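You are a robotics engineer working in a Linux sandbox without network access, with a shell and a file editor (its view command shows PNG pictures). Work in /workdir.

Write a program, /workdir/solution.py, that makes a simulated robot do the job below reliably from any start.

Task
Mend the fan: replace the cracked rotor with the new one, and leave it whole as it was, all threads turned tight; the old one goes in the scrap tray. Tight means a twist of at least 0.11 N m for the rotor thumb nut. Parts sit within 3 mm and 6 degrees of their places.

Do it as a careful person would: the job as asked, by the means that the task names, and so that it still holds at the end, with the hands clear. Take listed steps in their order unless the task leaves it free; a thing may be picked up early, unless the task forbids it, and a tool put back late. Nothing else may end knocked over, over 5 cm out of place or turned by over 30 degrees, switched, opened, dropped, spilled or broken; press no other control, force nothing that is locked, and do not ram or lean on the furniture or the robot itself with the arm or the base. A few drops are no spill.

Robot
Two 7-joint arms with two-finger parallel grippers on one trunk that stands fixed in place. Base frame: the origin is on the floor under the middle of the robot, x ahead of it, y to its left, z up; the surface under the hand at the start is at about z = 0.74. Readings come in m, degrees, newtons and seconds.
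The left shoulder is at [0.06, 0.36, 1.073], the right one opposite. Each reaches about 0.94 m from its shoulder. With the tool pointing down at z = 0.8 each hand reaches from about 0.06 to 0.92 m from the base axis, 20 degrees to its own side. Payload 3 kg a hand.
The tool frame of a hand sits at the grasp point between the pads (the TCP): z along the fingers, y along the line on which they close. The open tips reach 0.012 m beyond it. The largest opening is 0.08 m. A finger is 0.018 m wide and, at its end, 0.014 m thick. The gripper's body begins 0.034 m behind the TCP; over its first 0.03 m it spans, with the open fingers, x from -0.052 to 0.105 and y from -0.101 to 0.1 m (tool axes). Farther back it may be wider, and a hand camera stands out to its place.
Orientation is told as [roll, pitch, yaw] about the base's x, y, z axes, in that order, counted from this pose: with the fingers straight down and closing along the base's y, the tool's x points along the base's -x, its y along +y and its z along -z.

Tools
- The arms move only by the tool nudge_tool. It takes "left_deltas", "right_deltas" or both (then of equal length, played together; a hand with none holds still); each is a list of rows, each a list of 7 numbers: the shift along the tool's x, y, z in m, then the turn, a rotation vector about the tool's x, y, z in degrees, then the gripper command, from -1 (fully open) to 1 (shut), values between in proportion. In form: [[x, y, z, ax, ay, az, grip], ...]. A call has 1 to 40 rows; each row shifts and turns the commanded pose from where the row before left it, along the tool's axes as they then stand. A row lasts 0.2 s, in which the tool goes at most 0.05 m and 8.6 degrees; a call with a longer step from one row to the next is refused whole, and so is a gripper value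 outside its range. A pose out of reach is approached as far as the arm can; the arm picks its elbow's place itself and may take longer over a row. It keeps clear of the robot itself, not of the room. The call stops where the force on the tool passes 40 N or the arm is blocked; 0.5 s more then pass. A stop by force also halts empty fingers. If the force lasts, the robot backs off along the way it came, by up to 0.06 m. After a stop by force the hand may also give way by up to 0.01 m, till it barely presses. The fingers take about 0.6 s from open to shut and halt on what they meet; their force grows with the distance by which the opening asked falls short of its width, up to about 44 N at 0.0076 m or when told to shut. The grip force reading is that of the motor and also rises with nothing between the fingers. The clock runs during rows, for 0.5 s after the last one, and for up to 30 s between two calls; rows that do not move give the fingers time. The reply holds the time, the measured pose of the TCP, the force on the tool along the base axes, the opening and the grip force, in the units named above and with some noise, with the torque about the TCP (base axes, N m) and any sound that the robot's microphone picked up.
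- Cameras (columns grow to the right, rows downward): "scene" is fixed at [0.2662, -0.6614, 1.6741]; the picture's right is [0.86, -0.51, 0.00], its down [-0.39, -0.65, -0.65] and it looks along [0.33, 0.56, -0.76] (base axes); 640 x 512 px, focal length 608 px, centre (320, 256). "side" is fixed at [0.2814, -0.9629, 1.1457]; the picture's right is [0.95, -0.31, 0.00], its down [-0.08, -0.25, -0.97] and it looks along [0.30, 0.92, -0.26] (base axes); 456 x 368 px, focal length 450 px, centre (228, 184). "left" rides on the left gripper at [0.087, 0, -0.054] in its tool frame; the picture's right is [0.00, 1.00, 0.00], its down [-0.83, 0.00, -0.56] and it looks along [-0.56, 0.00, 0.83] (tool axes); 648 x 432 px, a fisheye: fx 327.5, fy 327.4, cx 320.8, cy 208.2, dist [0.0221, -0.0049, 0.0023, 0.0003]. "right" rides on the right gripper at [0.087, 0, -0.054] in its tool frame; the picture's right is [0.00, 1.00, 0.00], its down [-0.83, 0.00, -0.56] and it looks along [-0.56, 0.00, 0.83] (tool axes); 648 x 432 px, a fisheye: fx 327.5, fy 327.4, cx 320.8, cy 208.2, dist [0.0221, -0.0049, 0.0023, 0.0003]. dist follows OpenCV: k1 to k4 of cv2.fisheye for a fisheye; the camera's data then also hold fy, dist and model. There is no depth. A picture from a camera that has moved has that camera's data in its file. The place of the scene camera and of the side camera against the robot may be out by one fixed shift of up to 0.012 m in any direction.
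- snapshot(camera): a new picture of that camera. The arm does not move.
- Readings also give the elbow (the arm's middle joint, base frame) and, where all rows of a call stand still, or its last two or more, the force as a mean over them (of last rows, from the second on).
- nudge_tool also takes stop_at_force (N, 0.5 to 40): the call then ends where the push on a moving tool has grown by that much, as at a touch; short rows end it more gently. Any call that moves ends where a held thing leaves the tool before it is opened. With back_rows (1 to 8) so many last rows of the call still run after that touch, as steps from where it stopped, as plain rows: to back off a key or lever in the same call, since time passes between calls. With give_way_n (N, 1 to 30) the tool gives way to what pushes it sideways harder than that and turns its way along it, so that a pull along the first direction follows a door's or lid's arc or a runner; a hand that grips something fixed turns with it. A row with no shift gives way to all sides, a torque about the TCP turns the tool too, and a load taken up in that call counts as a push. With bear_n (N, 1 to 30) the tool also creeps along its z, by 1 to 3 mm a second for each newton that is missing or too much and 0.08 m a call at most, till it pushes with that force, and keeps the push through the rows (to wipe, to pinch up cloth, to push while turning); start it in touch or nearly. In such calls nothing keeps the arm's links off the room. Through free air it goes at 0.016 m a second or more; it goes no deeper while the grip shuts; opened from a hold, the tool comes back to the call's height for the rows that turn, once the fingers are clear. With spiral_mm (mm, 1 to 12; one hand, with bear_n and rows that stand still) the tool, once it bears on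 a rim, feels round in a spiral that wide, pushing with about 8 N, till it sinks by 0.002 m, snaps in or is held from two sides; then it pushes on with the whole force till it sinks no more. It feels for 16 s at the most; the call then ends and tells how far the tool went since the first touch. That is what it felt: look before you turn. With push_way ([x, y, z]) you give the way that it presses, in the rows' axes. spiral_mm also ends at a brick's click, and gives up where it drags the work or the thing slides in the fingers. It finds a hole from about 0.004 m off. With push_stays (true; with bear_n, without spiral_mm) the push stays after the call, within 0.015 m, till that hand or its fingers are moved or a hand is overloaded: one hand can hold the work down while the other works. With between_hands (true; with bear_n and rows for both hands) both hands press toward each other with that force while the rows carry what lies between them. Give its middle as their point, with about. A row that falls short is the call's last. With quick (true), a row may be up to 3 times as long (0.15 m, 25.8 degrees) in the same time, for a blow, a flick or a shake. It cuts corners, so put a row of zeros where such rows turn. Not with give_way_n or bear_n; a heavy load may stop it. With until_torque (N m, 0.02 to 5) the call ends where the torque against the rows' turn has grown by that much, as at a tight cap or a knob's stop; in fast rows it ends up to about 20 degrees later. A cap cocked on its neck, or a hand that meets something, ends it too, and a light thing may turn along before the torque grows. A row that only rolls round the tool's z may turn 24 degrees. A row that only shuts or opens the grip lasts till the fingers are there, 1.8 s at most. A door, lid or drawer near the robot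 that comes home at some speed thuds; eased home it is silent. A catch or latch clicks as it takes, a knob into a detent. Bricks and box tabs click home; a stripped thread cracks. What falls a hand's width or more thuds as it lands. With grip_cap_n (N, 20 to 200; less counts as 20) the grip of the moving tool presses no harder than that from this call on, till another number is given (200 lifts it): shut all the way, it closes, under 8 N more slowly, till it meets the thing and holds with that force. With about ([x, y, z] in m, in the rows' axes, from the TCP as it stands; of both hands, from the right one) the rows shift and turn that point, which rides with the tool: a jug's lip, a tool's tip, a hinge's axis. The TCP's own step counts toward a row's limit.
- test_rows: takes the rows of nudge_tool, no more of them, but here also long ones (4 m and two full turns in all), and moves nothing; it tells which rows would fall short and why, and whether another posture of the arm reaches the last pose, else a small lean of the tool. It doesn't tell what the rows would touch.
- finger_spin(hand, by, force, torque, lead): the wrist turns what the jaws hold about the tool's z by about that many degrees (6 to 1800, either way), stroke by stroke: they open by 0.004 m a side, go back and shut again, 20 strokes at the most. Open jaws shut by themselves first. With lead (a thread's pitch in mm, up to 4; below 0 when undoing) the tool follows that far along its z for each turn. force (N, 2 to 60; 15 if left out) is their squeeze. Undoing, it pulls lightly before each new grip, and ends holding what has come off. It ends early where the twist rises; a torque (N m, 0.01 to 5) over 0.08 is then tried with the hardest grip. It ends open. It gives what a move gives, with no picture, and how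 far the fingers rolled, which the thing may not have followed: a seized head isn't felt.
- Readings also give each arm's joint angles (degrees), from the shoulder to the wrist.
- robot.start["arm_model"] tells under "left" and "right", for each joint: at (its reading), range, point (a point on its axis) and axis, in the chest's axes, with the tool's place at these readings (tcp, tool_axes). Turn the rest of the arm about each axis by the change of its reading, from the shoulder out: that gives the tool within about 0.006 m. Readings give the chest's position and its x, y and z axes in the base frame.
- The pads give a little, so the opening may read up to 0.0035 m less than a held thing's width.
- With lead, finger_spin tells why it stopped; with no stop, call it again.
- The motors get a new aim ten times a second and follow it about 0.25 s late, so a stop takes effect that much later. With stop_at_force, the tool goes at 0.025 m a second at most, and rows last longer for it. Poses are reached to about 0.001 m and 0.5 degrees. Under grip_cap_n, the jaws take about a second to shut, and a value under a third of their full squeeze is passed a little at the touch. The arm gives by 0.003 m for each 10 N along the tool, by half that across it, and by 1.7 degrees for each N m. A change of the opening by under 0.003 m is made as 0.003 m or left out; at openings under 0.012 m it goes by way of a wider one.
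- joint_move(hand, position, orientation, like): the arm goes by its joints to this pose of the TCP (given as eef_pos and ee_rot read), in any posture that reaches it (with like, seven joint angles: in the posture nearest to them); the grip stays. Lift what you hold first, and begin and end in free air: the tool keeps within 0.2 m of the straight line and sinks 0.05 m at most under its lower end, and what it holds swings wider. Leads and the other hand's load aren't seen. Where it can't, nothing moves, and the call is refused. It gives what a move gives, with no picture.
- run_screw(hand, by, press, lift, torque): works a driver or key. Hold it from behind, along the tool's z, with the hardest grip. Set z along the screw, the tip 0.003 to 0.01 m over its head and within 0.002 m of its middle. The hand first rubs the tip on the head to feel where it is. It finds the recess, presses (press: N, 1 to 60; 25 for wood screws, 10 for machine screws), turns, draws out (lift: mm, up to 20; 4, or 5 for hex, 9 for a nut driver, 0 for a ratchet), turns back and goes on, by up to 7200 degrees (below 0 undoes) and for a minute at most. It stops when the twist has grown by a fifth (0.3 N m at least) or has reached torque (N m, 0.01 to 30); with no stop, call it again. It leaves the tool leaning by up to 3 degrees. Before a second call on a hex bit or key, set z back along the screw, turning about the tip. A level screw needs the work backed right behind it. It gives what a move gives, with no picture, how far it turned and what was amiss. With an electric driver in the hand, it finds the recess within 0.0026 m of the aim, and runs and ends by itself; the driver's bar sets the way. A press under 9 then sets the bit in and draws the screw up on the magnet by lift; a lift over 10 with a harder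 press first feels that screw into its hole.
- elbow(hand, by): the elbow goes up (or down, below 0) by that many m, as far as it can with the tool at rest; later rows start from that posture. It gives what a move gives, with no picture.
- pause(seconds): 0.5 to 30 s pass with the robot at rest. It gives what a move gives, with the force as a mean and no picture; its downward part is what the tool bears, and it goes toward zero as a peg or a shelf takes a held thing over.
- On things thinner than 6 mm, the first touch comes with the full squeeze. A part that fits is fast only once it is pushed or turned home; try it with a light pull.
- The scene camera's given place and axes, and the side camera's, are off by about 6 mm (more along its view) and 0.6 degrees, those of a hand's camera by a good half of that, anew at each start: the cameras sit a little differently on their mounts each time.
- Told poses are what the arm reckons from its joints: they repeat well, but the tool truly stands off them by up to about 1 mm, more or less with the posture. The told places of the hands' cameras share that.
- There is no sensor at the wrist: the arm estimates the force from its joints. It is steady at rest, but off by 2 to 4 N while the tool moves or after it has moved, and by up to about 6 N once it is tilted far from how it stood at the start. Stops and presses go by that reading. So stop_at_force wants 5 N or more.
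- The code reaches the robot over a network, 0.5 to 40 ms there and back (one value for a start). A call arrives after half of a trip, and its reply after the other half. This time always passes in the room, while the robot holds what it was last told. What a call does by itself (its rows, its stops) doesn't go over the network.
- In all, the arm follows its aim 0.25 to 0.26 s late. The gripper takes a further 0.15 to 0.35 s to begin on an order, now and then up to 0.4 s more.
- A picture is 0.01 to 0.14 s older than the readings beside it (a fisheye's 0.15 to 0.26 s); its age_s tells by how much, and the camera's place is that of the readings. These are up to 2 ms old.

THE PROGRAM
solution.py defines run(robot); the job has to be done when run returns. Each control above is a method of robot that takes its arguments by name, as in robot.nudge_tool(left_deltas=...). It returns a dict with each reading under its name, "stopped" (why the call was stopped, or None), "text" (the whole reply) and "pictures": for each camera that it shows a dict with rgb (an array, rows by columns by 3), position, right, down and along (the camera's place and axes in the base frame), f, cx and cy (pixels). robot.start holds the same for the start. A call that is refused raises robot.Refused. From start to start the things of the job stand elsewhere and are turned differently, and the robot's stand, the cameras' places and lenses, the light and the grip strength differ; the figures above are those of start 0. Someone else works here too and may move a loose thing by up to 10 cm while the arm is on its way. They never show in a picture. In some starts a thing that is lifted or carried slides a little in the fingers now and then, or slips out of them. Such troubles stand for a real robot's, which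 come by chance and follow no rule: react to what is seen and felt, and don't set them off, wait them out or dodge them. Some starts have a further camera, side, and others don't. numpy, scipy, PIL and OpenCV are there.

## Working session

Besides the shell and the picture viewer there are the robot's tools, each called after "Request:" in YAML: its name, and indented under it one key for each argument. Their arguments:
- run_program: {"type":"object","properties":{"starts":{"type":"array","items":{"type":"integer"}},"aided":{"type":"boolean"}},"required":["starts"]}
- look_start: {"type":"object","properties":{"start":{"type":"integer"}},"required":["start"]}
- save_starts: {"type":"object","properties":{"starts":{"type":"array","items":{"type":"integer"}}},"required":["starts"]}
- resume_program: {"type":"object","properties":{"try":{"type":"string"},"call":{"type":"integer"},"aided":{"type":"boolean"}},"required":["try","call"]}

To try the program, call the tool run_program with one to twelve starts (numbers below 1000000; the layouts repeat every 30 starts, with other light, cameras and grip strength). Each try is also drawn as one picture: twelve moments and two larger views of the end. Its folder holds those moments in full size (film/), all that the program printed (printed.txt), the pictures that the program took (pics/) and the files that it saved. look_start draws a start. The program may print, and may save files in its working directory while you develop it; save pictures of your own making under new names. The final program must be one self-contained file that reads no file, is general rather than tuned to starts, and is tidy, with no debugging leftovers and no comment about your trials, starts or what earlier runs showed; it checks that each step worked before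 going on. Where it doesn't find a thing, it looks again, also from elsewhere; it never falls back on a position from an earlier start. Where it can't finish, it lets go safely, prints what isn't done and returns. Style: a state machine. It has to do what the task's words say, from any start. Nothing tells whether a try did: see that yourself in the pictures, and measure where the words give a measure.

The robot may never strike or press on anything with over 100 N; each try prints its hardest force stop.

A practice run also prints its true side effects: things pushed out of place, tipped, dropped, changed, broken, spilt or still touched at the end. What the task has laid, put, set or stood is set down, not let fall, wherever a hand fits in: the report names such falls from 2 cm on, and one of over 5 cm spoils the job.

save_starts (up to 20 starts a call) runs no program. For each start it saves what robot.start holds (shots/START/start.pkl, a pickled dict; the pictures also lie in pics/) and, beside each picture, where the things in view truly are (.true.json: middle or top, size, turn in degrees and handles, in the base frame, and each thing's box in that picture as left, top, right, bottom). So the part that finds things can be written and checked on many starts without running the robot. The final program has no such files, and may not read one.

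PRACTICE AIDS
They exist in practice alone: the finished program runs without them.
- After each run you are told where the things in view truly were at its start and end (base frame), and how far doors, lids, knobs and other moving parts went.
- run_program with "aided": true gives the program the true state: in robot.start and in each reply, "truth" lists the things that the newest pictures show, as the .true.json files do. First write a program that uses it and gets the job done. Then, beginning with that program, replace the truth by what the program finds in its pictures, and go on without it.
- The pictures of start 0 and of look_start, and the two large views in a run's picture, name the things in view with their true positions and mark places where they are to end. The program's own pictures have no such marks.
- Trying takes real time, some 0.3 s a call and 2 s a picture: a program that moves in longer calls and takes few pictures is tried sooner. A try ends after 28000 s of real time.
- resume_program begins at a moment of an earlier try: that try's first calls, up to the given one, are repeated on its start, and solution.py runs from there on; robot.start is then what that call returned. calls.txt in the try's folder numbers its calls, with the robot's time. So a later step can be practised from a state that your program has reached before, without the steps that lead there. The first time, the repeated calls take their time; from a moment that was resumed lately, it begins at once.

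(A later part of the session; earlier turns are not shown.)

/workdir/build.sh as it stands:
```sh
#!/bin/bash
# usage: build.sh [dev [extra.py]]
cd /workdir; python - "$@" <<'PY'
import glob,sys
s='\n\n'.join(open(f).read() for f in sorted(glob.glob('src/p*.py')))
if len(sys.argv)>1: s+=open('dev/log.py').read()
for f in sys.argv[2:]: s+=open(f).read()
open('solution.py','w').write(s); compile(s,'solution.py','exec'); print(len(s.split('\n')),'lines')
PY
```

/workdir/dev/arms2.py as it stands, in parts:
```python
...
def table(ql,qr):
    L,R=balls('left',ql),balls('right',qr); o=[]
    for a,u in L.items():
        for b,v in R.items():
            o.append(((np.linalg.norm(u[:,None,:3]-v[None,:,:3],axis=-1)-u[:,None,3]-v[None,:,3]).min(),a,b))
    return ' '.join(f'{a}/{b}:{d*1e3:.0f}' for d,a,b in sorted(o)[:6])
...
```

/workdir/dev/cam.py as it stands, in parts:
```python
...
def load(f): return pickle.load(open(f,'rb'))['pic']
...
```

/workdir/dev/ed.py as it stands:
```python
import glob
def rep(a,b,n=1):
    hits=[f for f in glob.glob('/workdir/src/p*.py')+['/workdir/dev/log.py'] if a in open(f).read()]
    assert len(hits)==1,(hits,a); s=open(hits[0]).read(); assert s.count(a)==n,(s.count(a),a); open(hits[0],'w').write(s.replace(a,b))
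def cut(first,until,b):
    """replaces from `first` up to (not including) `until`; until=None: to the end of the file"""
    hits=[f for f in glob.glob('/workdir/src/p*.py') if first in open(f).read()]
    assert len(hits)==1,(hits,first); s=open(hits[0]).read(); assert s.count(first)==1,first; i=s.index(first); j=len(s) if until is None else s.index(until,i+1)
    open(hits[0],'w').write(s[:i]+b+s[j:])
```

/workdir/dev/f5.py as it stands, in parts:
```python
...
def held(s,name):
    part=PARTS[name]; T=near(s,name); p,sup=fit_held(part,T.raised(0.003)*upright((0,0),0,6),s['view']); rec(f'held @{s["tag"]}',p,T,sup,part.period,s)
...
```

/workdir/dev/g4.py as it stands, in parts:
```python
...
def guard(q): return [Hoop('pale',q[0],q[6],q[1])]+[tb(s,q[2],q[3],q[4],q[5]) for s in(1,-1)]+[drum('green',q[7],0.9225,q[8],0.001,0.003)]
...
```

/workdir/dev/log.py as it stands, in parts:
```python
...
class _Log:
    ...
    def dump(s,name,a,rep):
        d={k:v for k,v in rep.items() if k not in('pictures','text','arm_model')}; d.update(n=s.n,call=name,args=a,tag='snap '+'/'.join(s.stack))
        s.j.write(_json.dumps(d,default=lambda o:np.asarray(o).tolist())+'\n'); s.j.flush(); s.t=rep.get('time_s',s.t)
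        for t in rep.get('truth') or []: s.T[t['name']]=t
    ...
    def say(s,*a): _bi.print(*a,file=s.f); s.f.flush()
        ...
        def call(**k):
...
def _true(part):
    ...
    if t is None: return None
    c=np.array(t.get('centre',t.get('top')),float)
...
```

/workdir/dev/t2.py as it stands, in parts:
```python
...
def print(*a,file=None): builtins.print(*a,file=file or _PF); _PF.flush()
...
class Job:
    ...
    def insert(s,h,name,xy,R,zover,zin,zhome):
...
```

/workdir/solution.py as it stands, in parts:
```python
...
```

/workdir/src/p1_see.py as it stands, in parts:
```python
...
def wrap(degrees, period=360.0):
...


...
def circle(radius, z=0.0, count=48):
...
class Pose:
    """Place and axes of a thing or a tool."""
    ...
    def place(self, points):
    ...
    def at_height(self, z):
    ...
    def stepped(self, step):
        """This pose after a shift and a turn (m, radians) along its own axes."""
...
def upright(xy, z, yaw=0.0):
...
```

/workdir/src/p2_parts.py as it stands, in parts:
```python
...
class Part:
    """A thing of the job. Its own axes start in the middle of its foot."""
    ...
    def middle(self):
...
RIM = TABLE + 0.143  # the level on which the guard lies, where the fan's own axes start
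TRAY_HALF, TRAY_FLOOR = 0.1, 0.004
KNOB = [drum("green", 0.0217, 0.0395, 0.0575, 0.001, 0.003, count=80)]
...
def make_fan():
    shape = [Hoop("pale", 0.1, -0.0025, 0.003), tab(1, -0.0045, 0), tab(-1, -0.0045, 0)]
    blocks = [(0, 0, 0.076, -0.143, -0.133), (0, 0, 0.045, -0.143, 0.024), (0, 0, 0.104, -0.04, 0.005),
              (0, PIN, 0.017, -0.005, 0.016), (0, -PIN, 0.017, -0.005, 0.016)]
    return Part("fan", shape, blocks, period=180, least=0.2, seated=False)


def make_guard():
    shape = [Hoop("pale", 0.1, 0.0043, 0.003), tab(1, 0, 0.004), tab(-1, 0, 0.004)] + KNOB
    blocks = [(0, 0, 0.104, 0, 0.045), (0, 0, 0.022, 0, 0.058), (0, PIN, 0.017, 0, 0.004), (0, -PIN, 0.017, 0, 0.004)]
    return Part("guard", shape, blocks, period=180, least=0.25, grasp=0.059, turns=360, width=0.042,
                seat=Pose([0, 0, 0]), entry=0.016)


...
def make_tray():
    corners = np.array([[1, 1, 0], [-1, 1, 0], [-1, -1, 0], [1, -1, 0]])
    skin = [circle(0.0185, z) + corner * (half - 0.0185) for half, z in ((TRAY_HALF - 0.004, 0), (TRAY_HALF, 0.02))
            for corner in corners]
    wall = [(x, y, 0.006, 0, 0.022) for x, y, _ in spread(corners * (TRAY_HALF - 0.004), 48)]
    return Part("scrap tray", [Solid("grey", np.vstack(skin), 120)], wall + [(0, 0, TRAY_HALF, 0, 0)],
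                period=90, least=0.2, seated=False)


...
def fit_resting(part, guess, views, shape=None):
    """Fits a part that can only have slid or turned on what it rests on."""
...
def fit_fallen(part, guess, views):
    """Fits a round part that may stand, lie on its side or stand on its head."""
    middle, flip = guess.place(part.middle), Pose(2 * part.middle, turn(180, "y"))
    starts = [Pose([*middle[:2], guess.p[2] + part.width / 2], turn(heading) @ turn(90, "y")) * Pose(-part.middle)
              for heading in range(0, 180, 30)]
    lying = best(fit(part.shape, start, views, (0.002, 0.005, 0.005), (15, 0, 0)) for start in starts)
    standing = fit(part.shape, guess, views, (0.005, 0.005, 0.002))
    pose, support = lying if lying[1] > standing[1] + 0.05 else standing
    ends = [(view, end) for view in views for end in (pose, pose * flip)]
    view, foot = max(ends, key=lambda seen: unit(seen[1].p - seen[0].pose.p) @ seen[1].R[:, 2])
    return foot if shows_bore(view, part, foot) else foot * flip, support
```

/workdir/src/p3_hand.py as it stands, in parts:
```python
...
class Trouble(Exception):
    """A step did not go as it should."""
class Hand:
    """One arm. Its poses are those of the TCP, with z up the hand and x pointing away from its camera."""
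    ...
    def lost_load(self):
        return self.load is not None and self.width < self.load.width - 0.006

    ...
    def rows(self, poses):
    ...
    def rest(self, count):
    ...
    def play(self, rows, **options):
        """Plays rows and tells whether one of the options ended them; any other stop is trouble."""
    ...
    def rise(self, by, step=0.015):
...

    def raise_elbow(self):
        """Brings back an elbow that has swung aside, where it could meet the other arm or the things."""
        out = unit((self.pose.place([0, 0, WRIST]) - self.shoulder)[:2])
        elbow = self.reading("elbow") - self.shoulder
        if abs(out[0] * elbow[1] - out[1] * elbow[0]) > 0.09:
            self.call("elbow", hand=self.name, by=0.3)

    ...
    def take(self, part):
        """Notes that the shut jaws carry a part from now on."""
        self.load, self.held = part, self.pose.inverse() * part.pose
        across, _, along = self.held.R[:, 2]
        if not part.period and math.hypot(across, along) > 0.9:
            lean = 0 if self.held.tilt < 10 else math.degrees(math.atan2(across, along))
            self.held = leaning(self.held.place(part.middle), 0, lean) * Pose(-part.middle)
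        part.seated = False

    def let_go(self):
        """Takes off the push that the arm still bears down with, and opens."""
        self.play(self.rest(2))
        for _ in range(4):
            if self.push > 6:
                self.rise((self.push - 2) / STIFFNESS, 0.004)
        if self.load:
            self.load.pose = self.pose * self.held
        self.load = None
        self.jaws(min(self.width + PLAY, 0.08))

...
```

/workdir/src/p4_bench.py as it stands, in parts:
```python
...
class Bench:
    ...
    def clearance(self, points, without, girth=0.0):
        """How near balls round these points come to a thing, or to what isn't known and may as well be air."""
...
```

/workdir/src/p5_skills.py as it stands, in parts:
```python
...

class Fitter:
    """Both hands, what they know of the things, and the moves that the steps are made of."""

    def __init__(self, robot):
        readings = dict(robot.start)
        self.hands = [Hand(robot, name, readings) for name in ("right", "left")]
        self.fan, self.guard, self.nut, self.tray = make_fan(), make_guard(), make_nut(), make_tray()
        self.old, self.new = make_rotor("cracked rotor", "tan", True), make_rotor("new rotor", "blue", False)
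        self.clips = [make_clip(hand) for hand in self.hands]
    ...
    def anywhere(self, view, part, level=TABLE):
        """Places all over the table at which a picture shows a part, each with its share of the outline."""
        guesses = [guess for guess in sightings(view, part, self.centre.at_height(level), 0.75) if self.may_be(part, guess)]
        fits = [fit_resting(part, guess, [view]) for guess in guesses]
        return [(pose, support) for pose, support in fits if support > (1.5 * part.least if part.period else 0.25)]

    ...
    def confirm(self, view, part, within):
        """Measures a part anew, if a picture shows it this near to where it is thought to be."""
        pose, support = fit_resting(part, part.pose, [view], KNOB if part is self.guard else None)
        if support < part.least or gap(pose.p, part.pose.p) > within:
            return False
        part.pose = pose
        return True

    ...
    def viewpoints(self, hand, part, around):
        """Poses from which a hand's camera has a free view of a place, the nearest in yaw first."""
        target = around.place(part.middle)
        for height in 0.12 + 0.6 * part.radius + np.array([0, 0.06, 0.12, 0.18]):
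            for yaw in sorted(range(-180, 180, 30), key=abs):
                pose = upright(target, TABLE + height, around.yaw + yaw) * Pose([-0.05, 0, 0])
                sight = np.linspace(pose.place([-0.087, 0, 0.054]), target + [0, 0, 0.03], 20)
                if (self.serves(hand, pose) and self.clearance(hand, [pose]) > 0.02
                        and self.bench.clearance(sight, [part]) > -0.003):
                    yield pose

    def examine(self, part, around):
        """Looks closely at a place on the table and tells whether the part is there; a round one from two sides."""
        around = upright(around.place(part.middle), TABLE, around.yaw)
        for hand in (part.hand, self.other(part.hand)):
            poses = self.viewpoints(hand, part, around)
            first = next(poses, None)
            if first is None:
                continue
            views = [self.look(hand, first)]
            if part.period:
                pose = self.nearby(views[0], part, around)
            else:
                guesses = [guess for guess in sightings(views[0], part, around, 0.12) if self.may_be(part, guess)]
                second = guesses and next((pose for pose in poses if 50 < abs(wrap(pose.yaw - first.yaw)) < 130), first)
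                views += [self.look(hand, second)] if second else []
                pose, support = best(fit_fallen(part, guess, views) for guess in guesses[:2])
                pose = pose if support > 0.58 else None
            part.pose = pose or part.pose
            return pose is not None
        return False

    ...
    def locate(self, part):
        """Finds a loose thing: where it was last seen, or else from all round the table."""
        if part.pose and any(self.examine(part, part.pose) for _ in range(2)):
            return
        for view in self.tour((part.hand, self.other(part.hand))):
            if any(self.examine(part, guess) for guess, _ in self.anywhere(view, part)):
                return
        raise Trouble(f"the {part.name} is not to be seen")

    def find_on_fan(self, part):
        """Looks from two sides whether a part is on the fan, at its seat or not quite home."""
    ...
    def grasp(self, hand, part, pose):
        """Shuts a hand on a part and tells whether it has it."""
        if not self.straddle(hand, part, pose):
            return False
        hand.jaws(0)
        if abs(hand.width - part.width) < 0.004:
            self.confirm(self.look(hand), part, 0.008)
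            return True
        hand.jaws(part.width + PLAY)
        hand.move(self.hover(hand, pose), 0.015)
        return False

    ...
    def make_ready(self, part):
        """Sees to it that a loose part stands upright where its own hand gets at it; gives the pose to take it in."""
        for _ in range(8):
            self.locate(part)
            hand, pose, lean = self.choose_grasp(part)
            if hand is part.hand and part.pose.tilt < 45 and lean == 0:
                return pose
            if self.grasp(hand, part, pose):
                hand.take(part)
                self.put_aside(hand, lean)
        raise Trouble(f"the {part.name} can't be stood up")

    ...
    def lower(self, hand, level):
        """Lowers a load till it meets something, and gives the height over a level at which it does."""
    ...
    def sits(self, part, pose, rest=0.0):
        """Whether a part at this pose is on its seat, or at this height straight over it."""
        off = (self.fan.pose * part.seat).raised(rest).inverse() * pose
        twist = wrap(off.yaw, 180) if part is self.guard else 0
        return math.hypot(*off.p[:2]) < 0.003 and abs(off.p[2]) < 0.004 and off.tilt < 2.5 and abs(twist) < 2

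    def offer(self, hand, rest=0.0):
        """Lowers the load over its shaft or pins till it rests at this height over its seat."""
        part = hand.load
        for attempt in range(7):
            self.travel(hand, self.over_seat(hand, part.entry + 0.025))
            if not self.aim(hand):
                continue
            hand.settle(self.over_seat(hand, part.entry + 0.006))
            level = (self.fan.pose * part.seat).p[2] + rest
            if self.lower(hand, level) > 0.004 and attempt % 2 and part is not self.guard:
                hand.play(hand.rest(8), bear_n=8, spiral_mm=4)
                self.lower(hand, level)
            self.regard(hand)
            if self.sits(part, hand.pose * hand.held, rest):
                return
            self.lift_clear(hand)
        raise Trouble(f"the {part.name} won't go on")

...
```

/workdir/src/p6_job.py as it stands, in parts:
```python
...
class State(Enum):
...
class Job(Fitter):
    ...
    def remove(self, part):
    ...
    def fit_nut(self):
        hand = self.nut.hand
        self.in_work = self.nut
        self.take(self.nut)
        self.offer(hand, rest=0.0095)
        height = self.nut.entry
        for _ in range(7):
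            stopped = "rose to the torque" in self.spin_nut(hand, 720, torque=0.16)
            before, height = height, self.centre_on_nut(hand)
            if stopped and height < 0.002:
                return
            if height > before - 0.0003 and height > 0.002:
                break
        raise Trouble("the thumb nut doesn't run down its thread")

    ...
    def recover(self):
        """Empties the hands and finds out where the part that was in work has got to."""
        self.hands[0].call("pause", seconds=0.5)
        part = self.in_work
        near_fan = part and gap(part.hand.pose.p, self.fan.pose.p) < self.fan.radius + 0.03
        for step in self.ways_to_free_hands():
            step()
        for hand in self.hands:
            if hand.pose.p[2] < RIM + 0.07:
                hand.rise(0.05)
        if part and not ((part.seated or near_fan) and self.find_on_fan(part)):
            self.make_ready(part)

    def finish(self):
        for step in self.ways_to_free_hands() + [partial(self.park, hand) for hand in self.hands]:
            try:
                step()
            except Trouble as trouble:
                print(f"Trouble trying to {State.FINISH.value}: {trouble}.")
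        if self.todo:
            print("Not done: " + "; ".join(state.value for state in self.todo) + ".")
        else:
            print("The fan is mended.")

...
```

View /tmp/m.png

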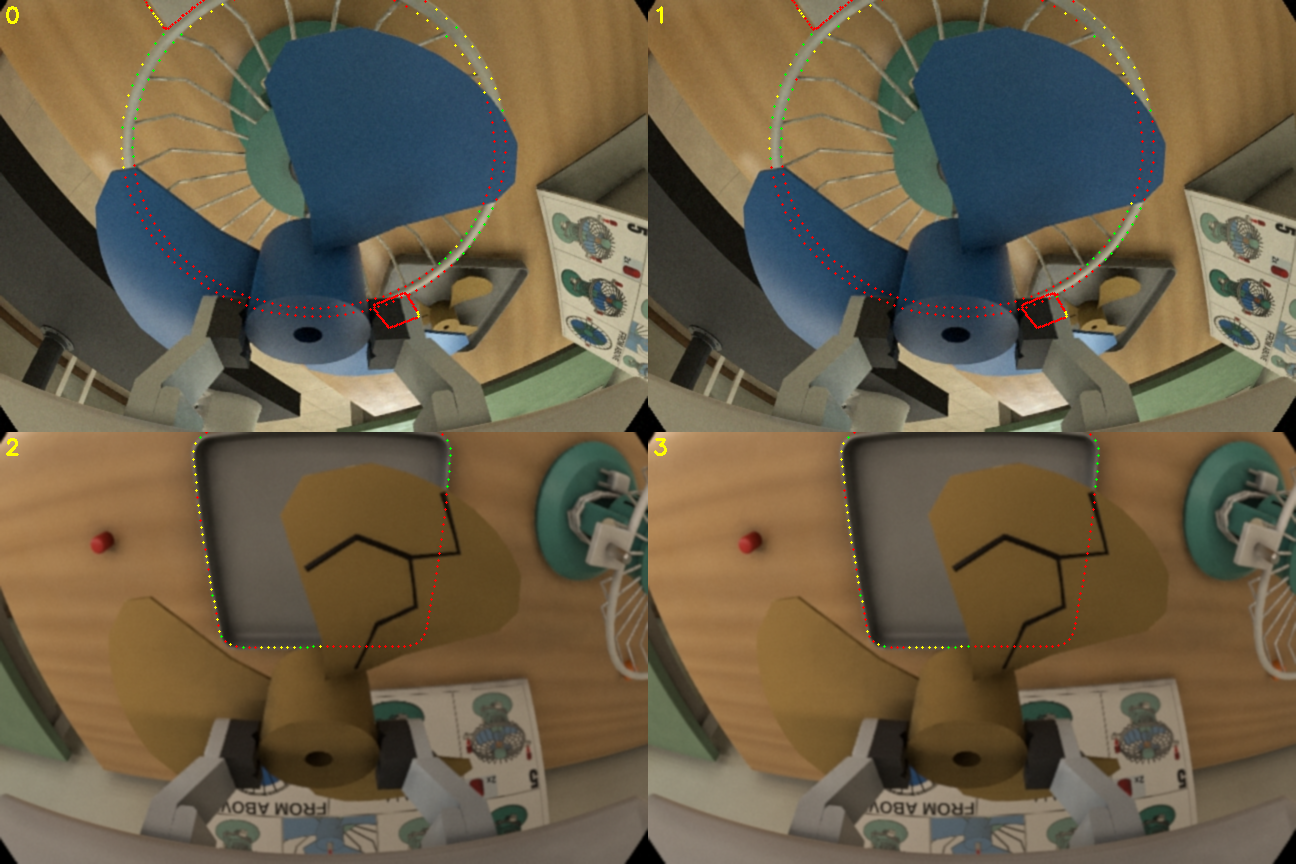

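```bash
cd /workdir && for r in runs/024_*; do sed -n '/^#fit_rotor/,/^#fit_nut/p' $r/log.txt | grep -E -m2 "regard|nearby fan" | awk '/regard/{match($0,/\] y[-0-9.]+/); y=substr($0,RSTART+2,RLENGTH-2)} /nearby/{printf "%s %s | ", y, $(NF-1)}'; done; echo; for s in fit_nut fit_guard; do for r in runs/024_*; do sed -n "/^#$s/,/^#[a-z]/p" $r/log.txt | grep -E -m1 "nearby fan" | awk '{printf "%s ", $(NF-1)}'; done; echo; done; grep -h "aim ->" runs/024_*/log.txt | awk '{print $9,$10,$12}' | python -c "
import sys,numpy as np
a=np.array([[float(x.lstrip('y')) for x in l.split()] for l in sys.stdin]); print(a.std(0),abs(a).max(0))"
```

```text
y0.2 0.36 | y-0.2 0.31 | y-0.0 0.27 | y0.1 0.34 | y0.3 0.42 | y4.4 0.33 | y-0.2 0.33 | y0.2 0.37 | y120.3 0.20 | y0.3 0.37 | y0.3 0.37 | 
0.51 0.46 0.44 0.46 0.60 0.37 0.56 0.54 0.38 0.53 0.53 
0.44 0.39 0.33 0.35 0.43 0.30 0.47 0.40 0.39 0.37 Traceback (most recent call last):
  File "<string>", line 3, in <module>
    a=np.array([[float(x.lstrip('y')) for x in l.split()] for l in sys.stdin]); print(a.std(0),abs(a).max(0))
                 ~~~~~^^^^^^^^^^^^^^^
ValueError: could not convert string to float: 't0.0)'
```

```bash
cd /workdir/dev && python - <<'E'
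from ed import *
rep('''TRAY_HALF, TRAY_FLOOR''','''CAGE = RIM - 0.03  # the floor of the fan's open cage
TRAY_HALF, TRAY_FLOOR''')
cut('''    blocks = [(0, 0, 0.076, -0.143, -0.133)''','''def make_guard''','''    foot = [(0, 0, 0.076, -0.143, -0.133), (0, 0, 0.045, -0.143, -0.025), (0, 0, 0.02, -0.025, 0.024)]
    cage = [(0, 0, 0.09, -0.04, -0.032)] + [(x, y, 0.009, -0.03, 0.001) for x, y, _ in circle(0.097)]
    pins = [(0, PIN, 0.017, -0.005, 0.016), (0, -PIN, 0.017, -0.005, 0.016)]
    return Part("fan", shape, foot + cage + pins, period=180, least=0.15, seated=False)


''')
rep('''period=90, least=0.2, seated=False)''','''period=90, least=0.15, seated=False)''')
rep('''if support > (1.5 * part.least if part.period else 0.25)]''','''if support > (0.3 if part.period else 0.25)]''')
rep('''        pose, support = fit_resting(part, part.pose, [view], KNOB if part is self.guard else None)
        if support < part.least or gap''','''        shape, least = (KNOB, 0.15) if part is self.guard else (part.shape, part.least)
        pose, support = fit_resting(part, part.pose, [view], shape)
        if support < least or gap''')
rep('''self.load is not None and self.width < self.load.width - 0.006''','''self.load is not None and self.width < 0.012''')
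rep('''        if not part.period and math.hypot(across, along) > 0.9:
''','''        if part.period:
            self.held *= upright((0, 0), 0, wrap(self.held.yaw, part.period) - self.held.yaw)
        elif math.hypot(across, along) > 0.9:
''')
rep('''        if abs(hand.width - part.width) < 0.004:
''','''        by_ends = abs(pose.R[:, 1] @ part.pose.R[:, 2]) > 0.7
        if abs(hand.width - (2 * part.middle[2] if by_ends else part.width)) < 0.004:
''')
# nut: twist under a push
rep('''    def raise_elbow(self):''','''    def wriggle(self):
        """Turns the load to and fro under a light push, so that its bore finds the shaft."""
        start = self.pose
        turned = start * upright((0, 0), 0, -64 * self.side)
        self.play(self.rows(self.way(start, turned) + self.way(turned, start)), bear_n=8)
        self.ease()

    def raise_elbow(self):''')
cut('''    def let_go(self):''','''        if self.load:
            self.load.pose = self.pose * self.held''','''    def ease(self):
        """Takes off the push that the arm still bears down with."""
        self.play(self.rest(2))
        for _ in range(4):
            if self.push > 6:
                self.rise((self.push - 2) / STIFFNESS, 0.004)

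    def let_go(self):
        self.ease()
''')
rep('''            if self.lower(hand, level) > 0.004 and attempt % 2 and part is not self.guard:
                hand.play(hand.rest(8), bear_n=8, spiral_mm=4)
                self.lower(hand, level)
''','''            if self.lower(hand, level) > 0.003 and attempt % 2 and part is not self.guard:
                hand.play(hand.rest(8), bear_n=8, spiral_mm=4)
                self.lower(hand, level)
            if part is self.nut:
                hand.wriggle()
''')
rep('''self.offer(hand, rest=0.0095)''','''self.offer(hand, rest=0.0075)''')
rep('''        return math.hypot(*off.p[:2]) < 0.003 and abs(off.p[2]) < 0.004 and off.tilt < 2.5 and abs(twist) < 2''',
'''        play = 0.003 if part is self.nut else 0.004
        return math.hypot(*off.p[:2]) < 0.003 and abs(off.p[2]) < play and off.tilt < 2.5 and abs(twist) < 2''')
# cage
rep('''                pose = upright(target, TABLE + height, around.yaw + yaw) * Pose([-0.05, 0, 0])''','''                pose = upright(target, around.p[2] + height, around.yaw + yaw) * Pose([-0.05, 0, 0])''')
rep('''        target = around.place(part.middle)
        for height''','''        target = around.place(part.middle)
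        see_through = [part, self.fan] if in_cage(around) else [part]
        for height''')
rep('''self.bench.clearance(sight, [part]) > -0.003''','''self.bench.clearance(sight, see_through) > -0.003''')
rep('''        """Looks closely at a place on the table and tells whether the part is there; a round one from two sides."""
        around = upright(around.place(part.middle), TABLE, around.yaw)''','''        """Looks closely at a place and tells whether the part is there; a round one from two sides."""
        around = upright(around.place(part.middle), CAGE if in_cage(around) else TABLE, around.yaw)''')
rep('''class Fitter:''','''def in_cage(pose):
    return pose.p[2] > SAFE


class Fitter:''')
rep('''        """Finds a loose thing: where it was last seen, or else from all round the table."""
        if part.pose and any(self.examine(part, part.pose) for _ in range(2)):
            return
''','''        """Finds a loose thing: where it was last seen, in the fan's open cage, or else from all round the table."""
        if part.pose and any(self.examine(part, part.pose) for _ in range(2)):
            return
        if part is not self.tray and not self.guard.seated and self.examine(part, self.fan.pose.at_height(CAGE)):
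            return
''')
rep('''if hand is part.hand and part.pose.tilt < 45 and lean == 0:''','''if hand is part.hand and part.pose.tilt < 45 and lean == 0 and not in_cage(part.pose):''')
rep('''        if part and not ((part.seated or near_fan) and self.find_on_fan(part)):
            self.make_ready(part)
''','''        if part and not ((part.seated or near_fan) and self.find_on_fan(part)):
            self.locate(part)
            if in_cage(part.pose):
                self.clear_cage()
            self.make_ready(part)

    def clear_cage(self):
        """Takes the rotor out of the way of what has fallen into the cage."""
        if self.new.seated:
            self.todo.insert(0, State.FIT_ROTOR)
        for rotor in (self.old, self.new):
            self.remove(rotor)
''')
rep('''(0.002, 0.005, 0.005), (15, 0, 0)) for start in starts)''','''(0.002, 0.005, 0.005), (15, 1, 0)) for start in starts)''')
E
cat > /workdir/dev/drop.py <<'E'

# ---- dev only: forced drops
import random as _random
_DROP=dict(rng=None,n=0)
_play=Hand.play
def _dropping(self,rows,**o):
    D=_DROP; job=D['job']
    if D['rng'] is None: D['rng']=_random.Random(repr(self.robot.start['left_joint angles'])+repr(self.robot.start['right_eef_pos'])+_SALT)
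    if self.load and not o and D['n']<_MOST and D.get('calm',0)<=_LOG.t and len(rows)<=40:
        P=self.pose
        for i,r in enumerate(rows):
            step=np.linalg.norm(r[:3]); P=P.stepped(np.r_[Hand.TOOL@r[:3],np.radians(Hand.TOOL@r[3:6])])
            near=gap(P.p,job.fan.pose.p); kind=self.load.name.split()[-1]
            if step>0.003 and P.p[2]>TABLE+0.04 and D['rng'].random()<_chance(kind,near,P.p[2],self.load.name):
                D['n']+=1; D['calm']=_LOG.t+_CALM
                cutrows=[list(x) for x in rows[:i+3]]
                for x in cutrows[i:]: x[6]=max(1-2*(self.width+0.02)/0.08,-1)
                self.call('nudge_tool',**{f'{self.name}_deltas':cutrows})
                self.call('nudge_tool',**{f'{self.name}_deltas':self.rest(1)})
                rep=_LOG.r.pause(seconds=1.5); _LOG.n+=1; _LOG.dump('pause',{},rep); self.load.pose=self.pose*self.held
                t=_true(self.load)
                msg=f'DROP {self.load.name} at r {near:.2f} z {P.p[2]:.2f} -> '+(f'{np.round(t[0],3).tolist()} r {gap(t[0],job.fan.pose.p):.2f} tilt {t[3]}' if t else 'unseen')
                _LOG.say('#',msg); _bi.print(msg)
                if self.lost_load: raise Trouble(f"the {self.name} hand has lost its hold")
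                return False
    return _play(self,rows,**o)
Hand.play=_dropping
_init=Job.__init__
def _init2(self,robot): _init(self,robot); _DROP['job']=self
Job.__init__=_init2
TRIES=9
E
cat > /workdir/dev/drop_a.py <<'E'
_SALT='a'; _MOST=5; _CALM=0
def _chance(kind,near,z,name):
    return {'clip':0.012,'nut':0.09 if near<0.12 else 0.012,'guard':0.04 if 0.01<near<0.22 else 0.004,'rotor':0.04 if 0.01<near<0.2 else 0.004}[kind]
E
cd /workdir && ./build.sh dev dev/drop.py dev/drop_a.py
```

```text
1633 lines
```

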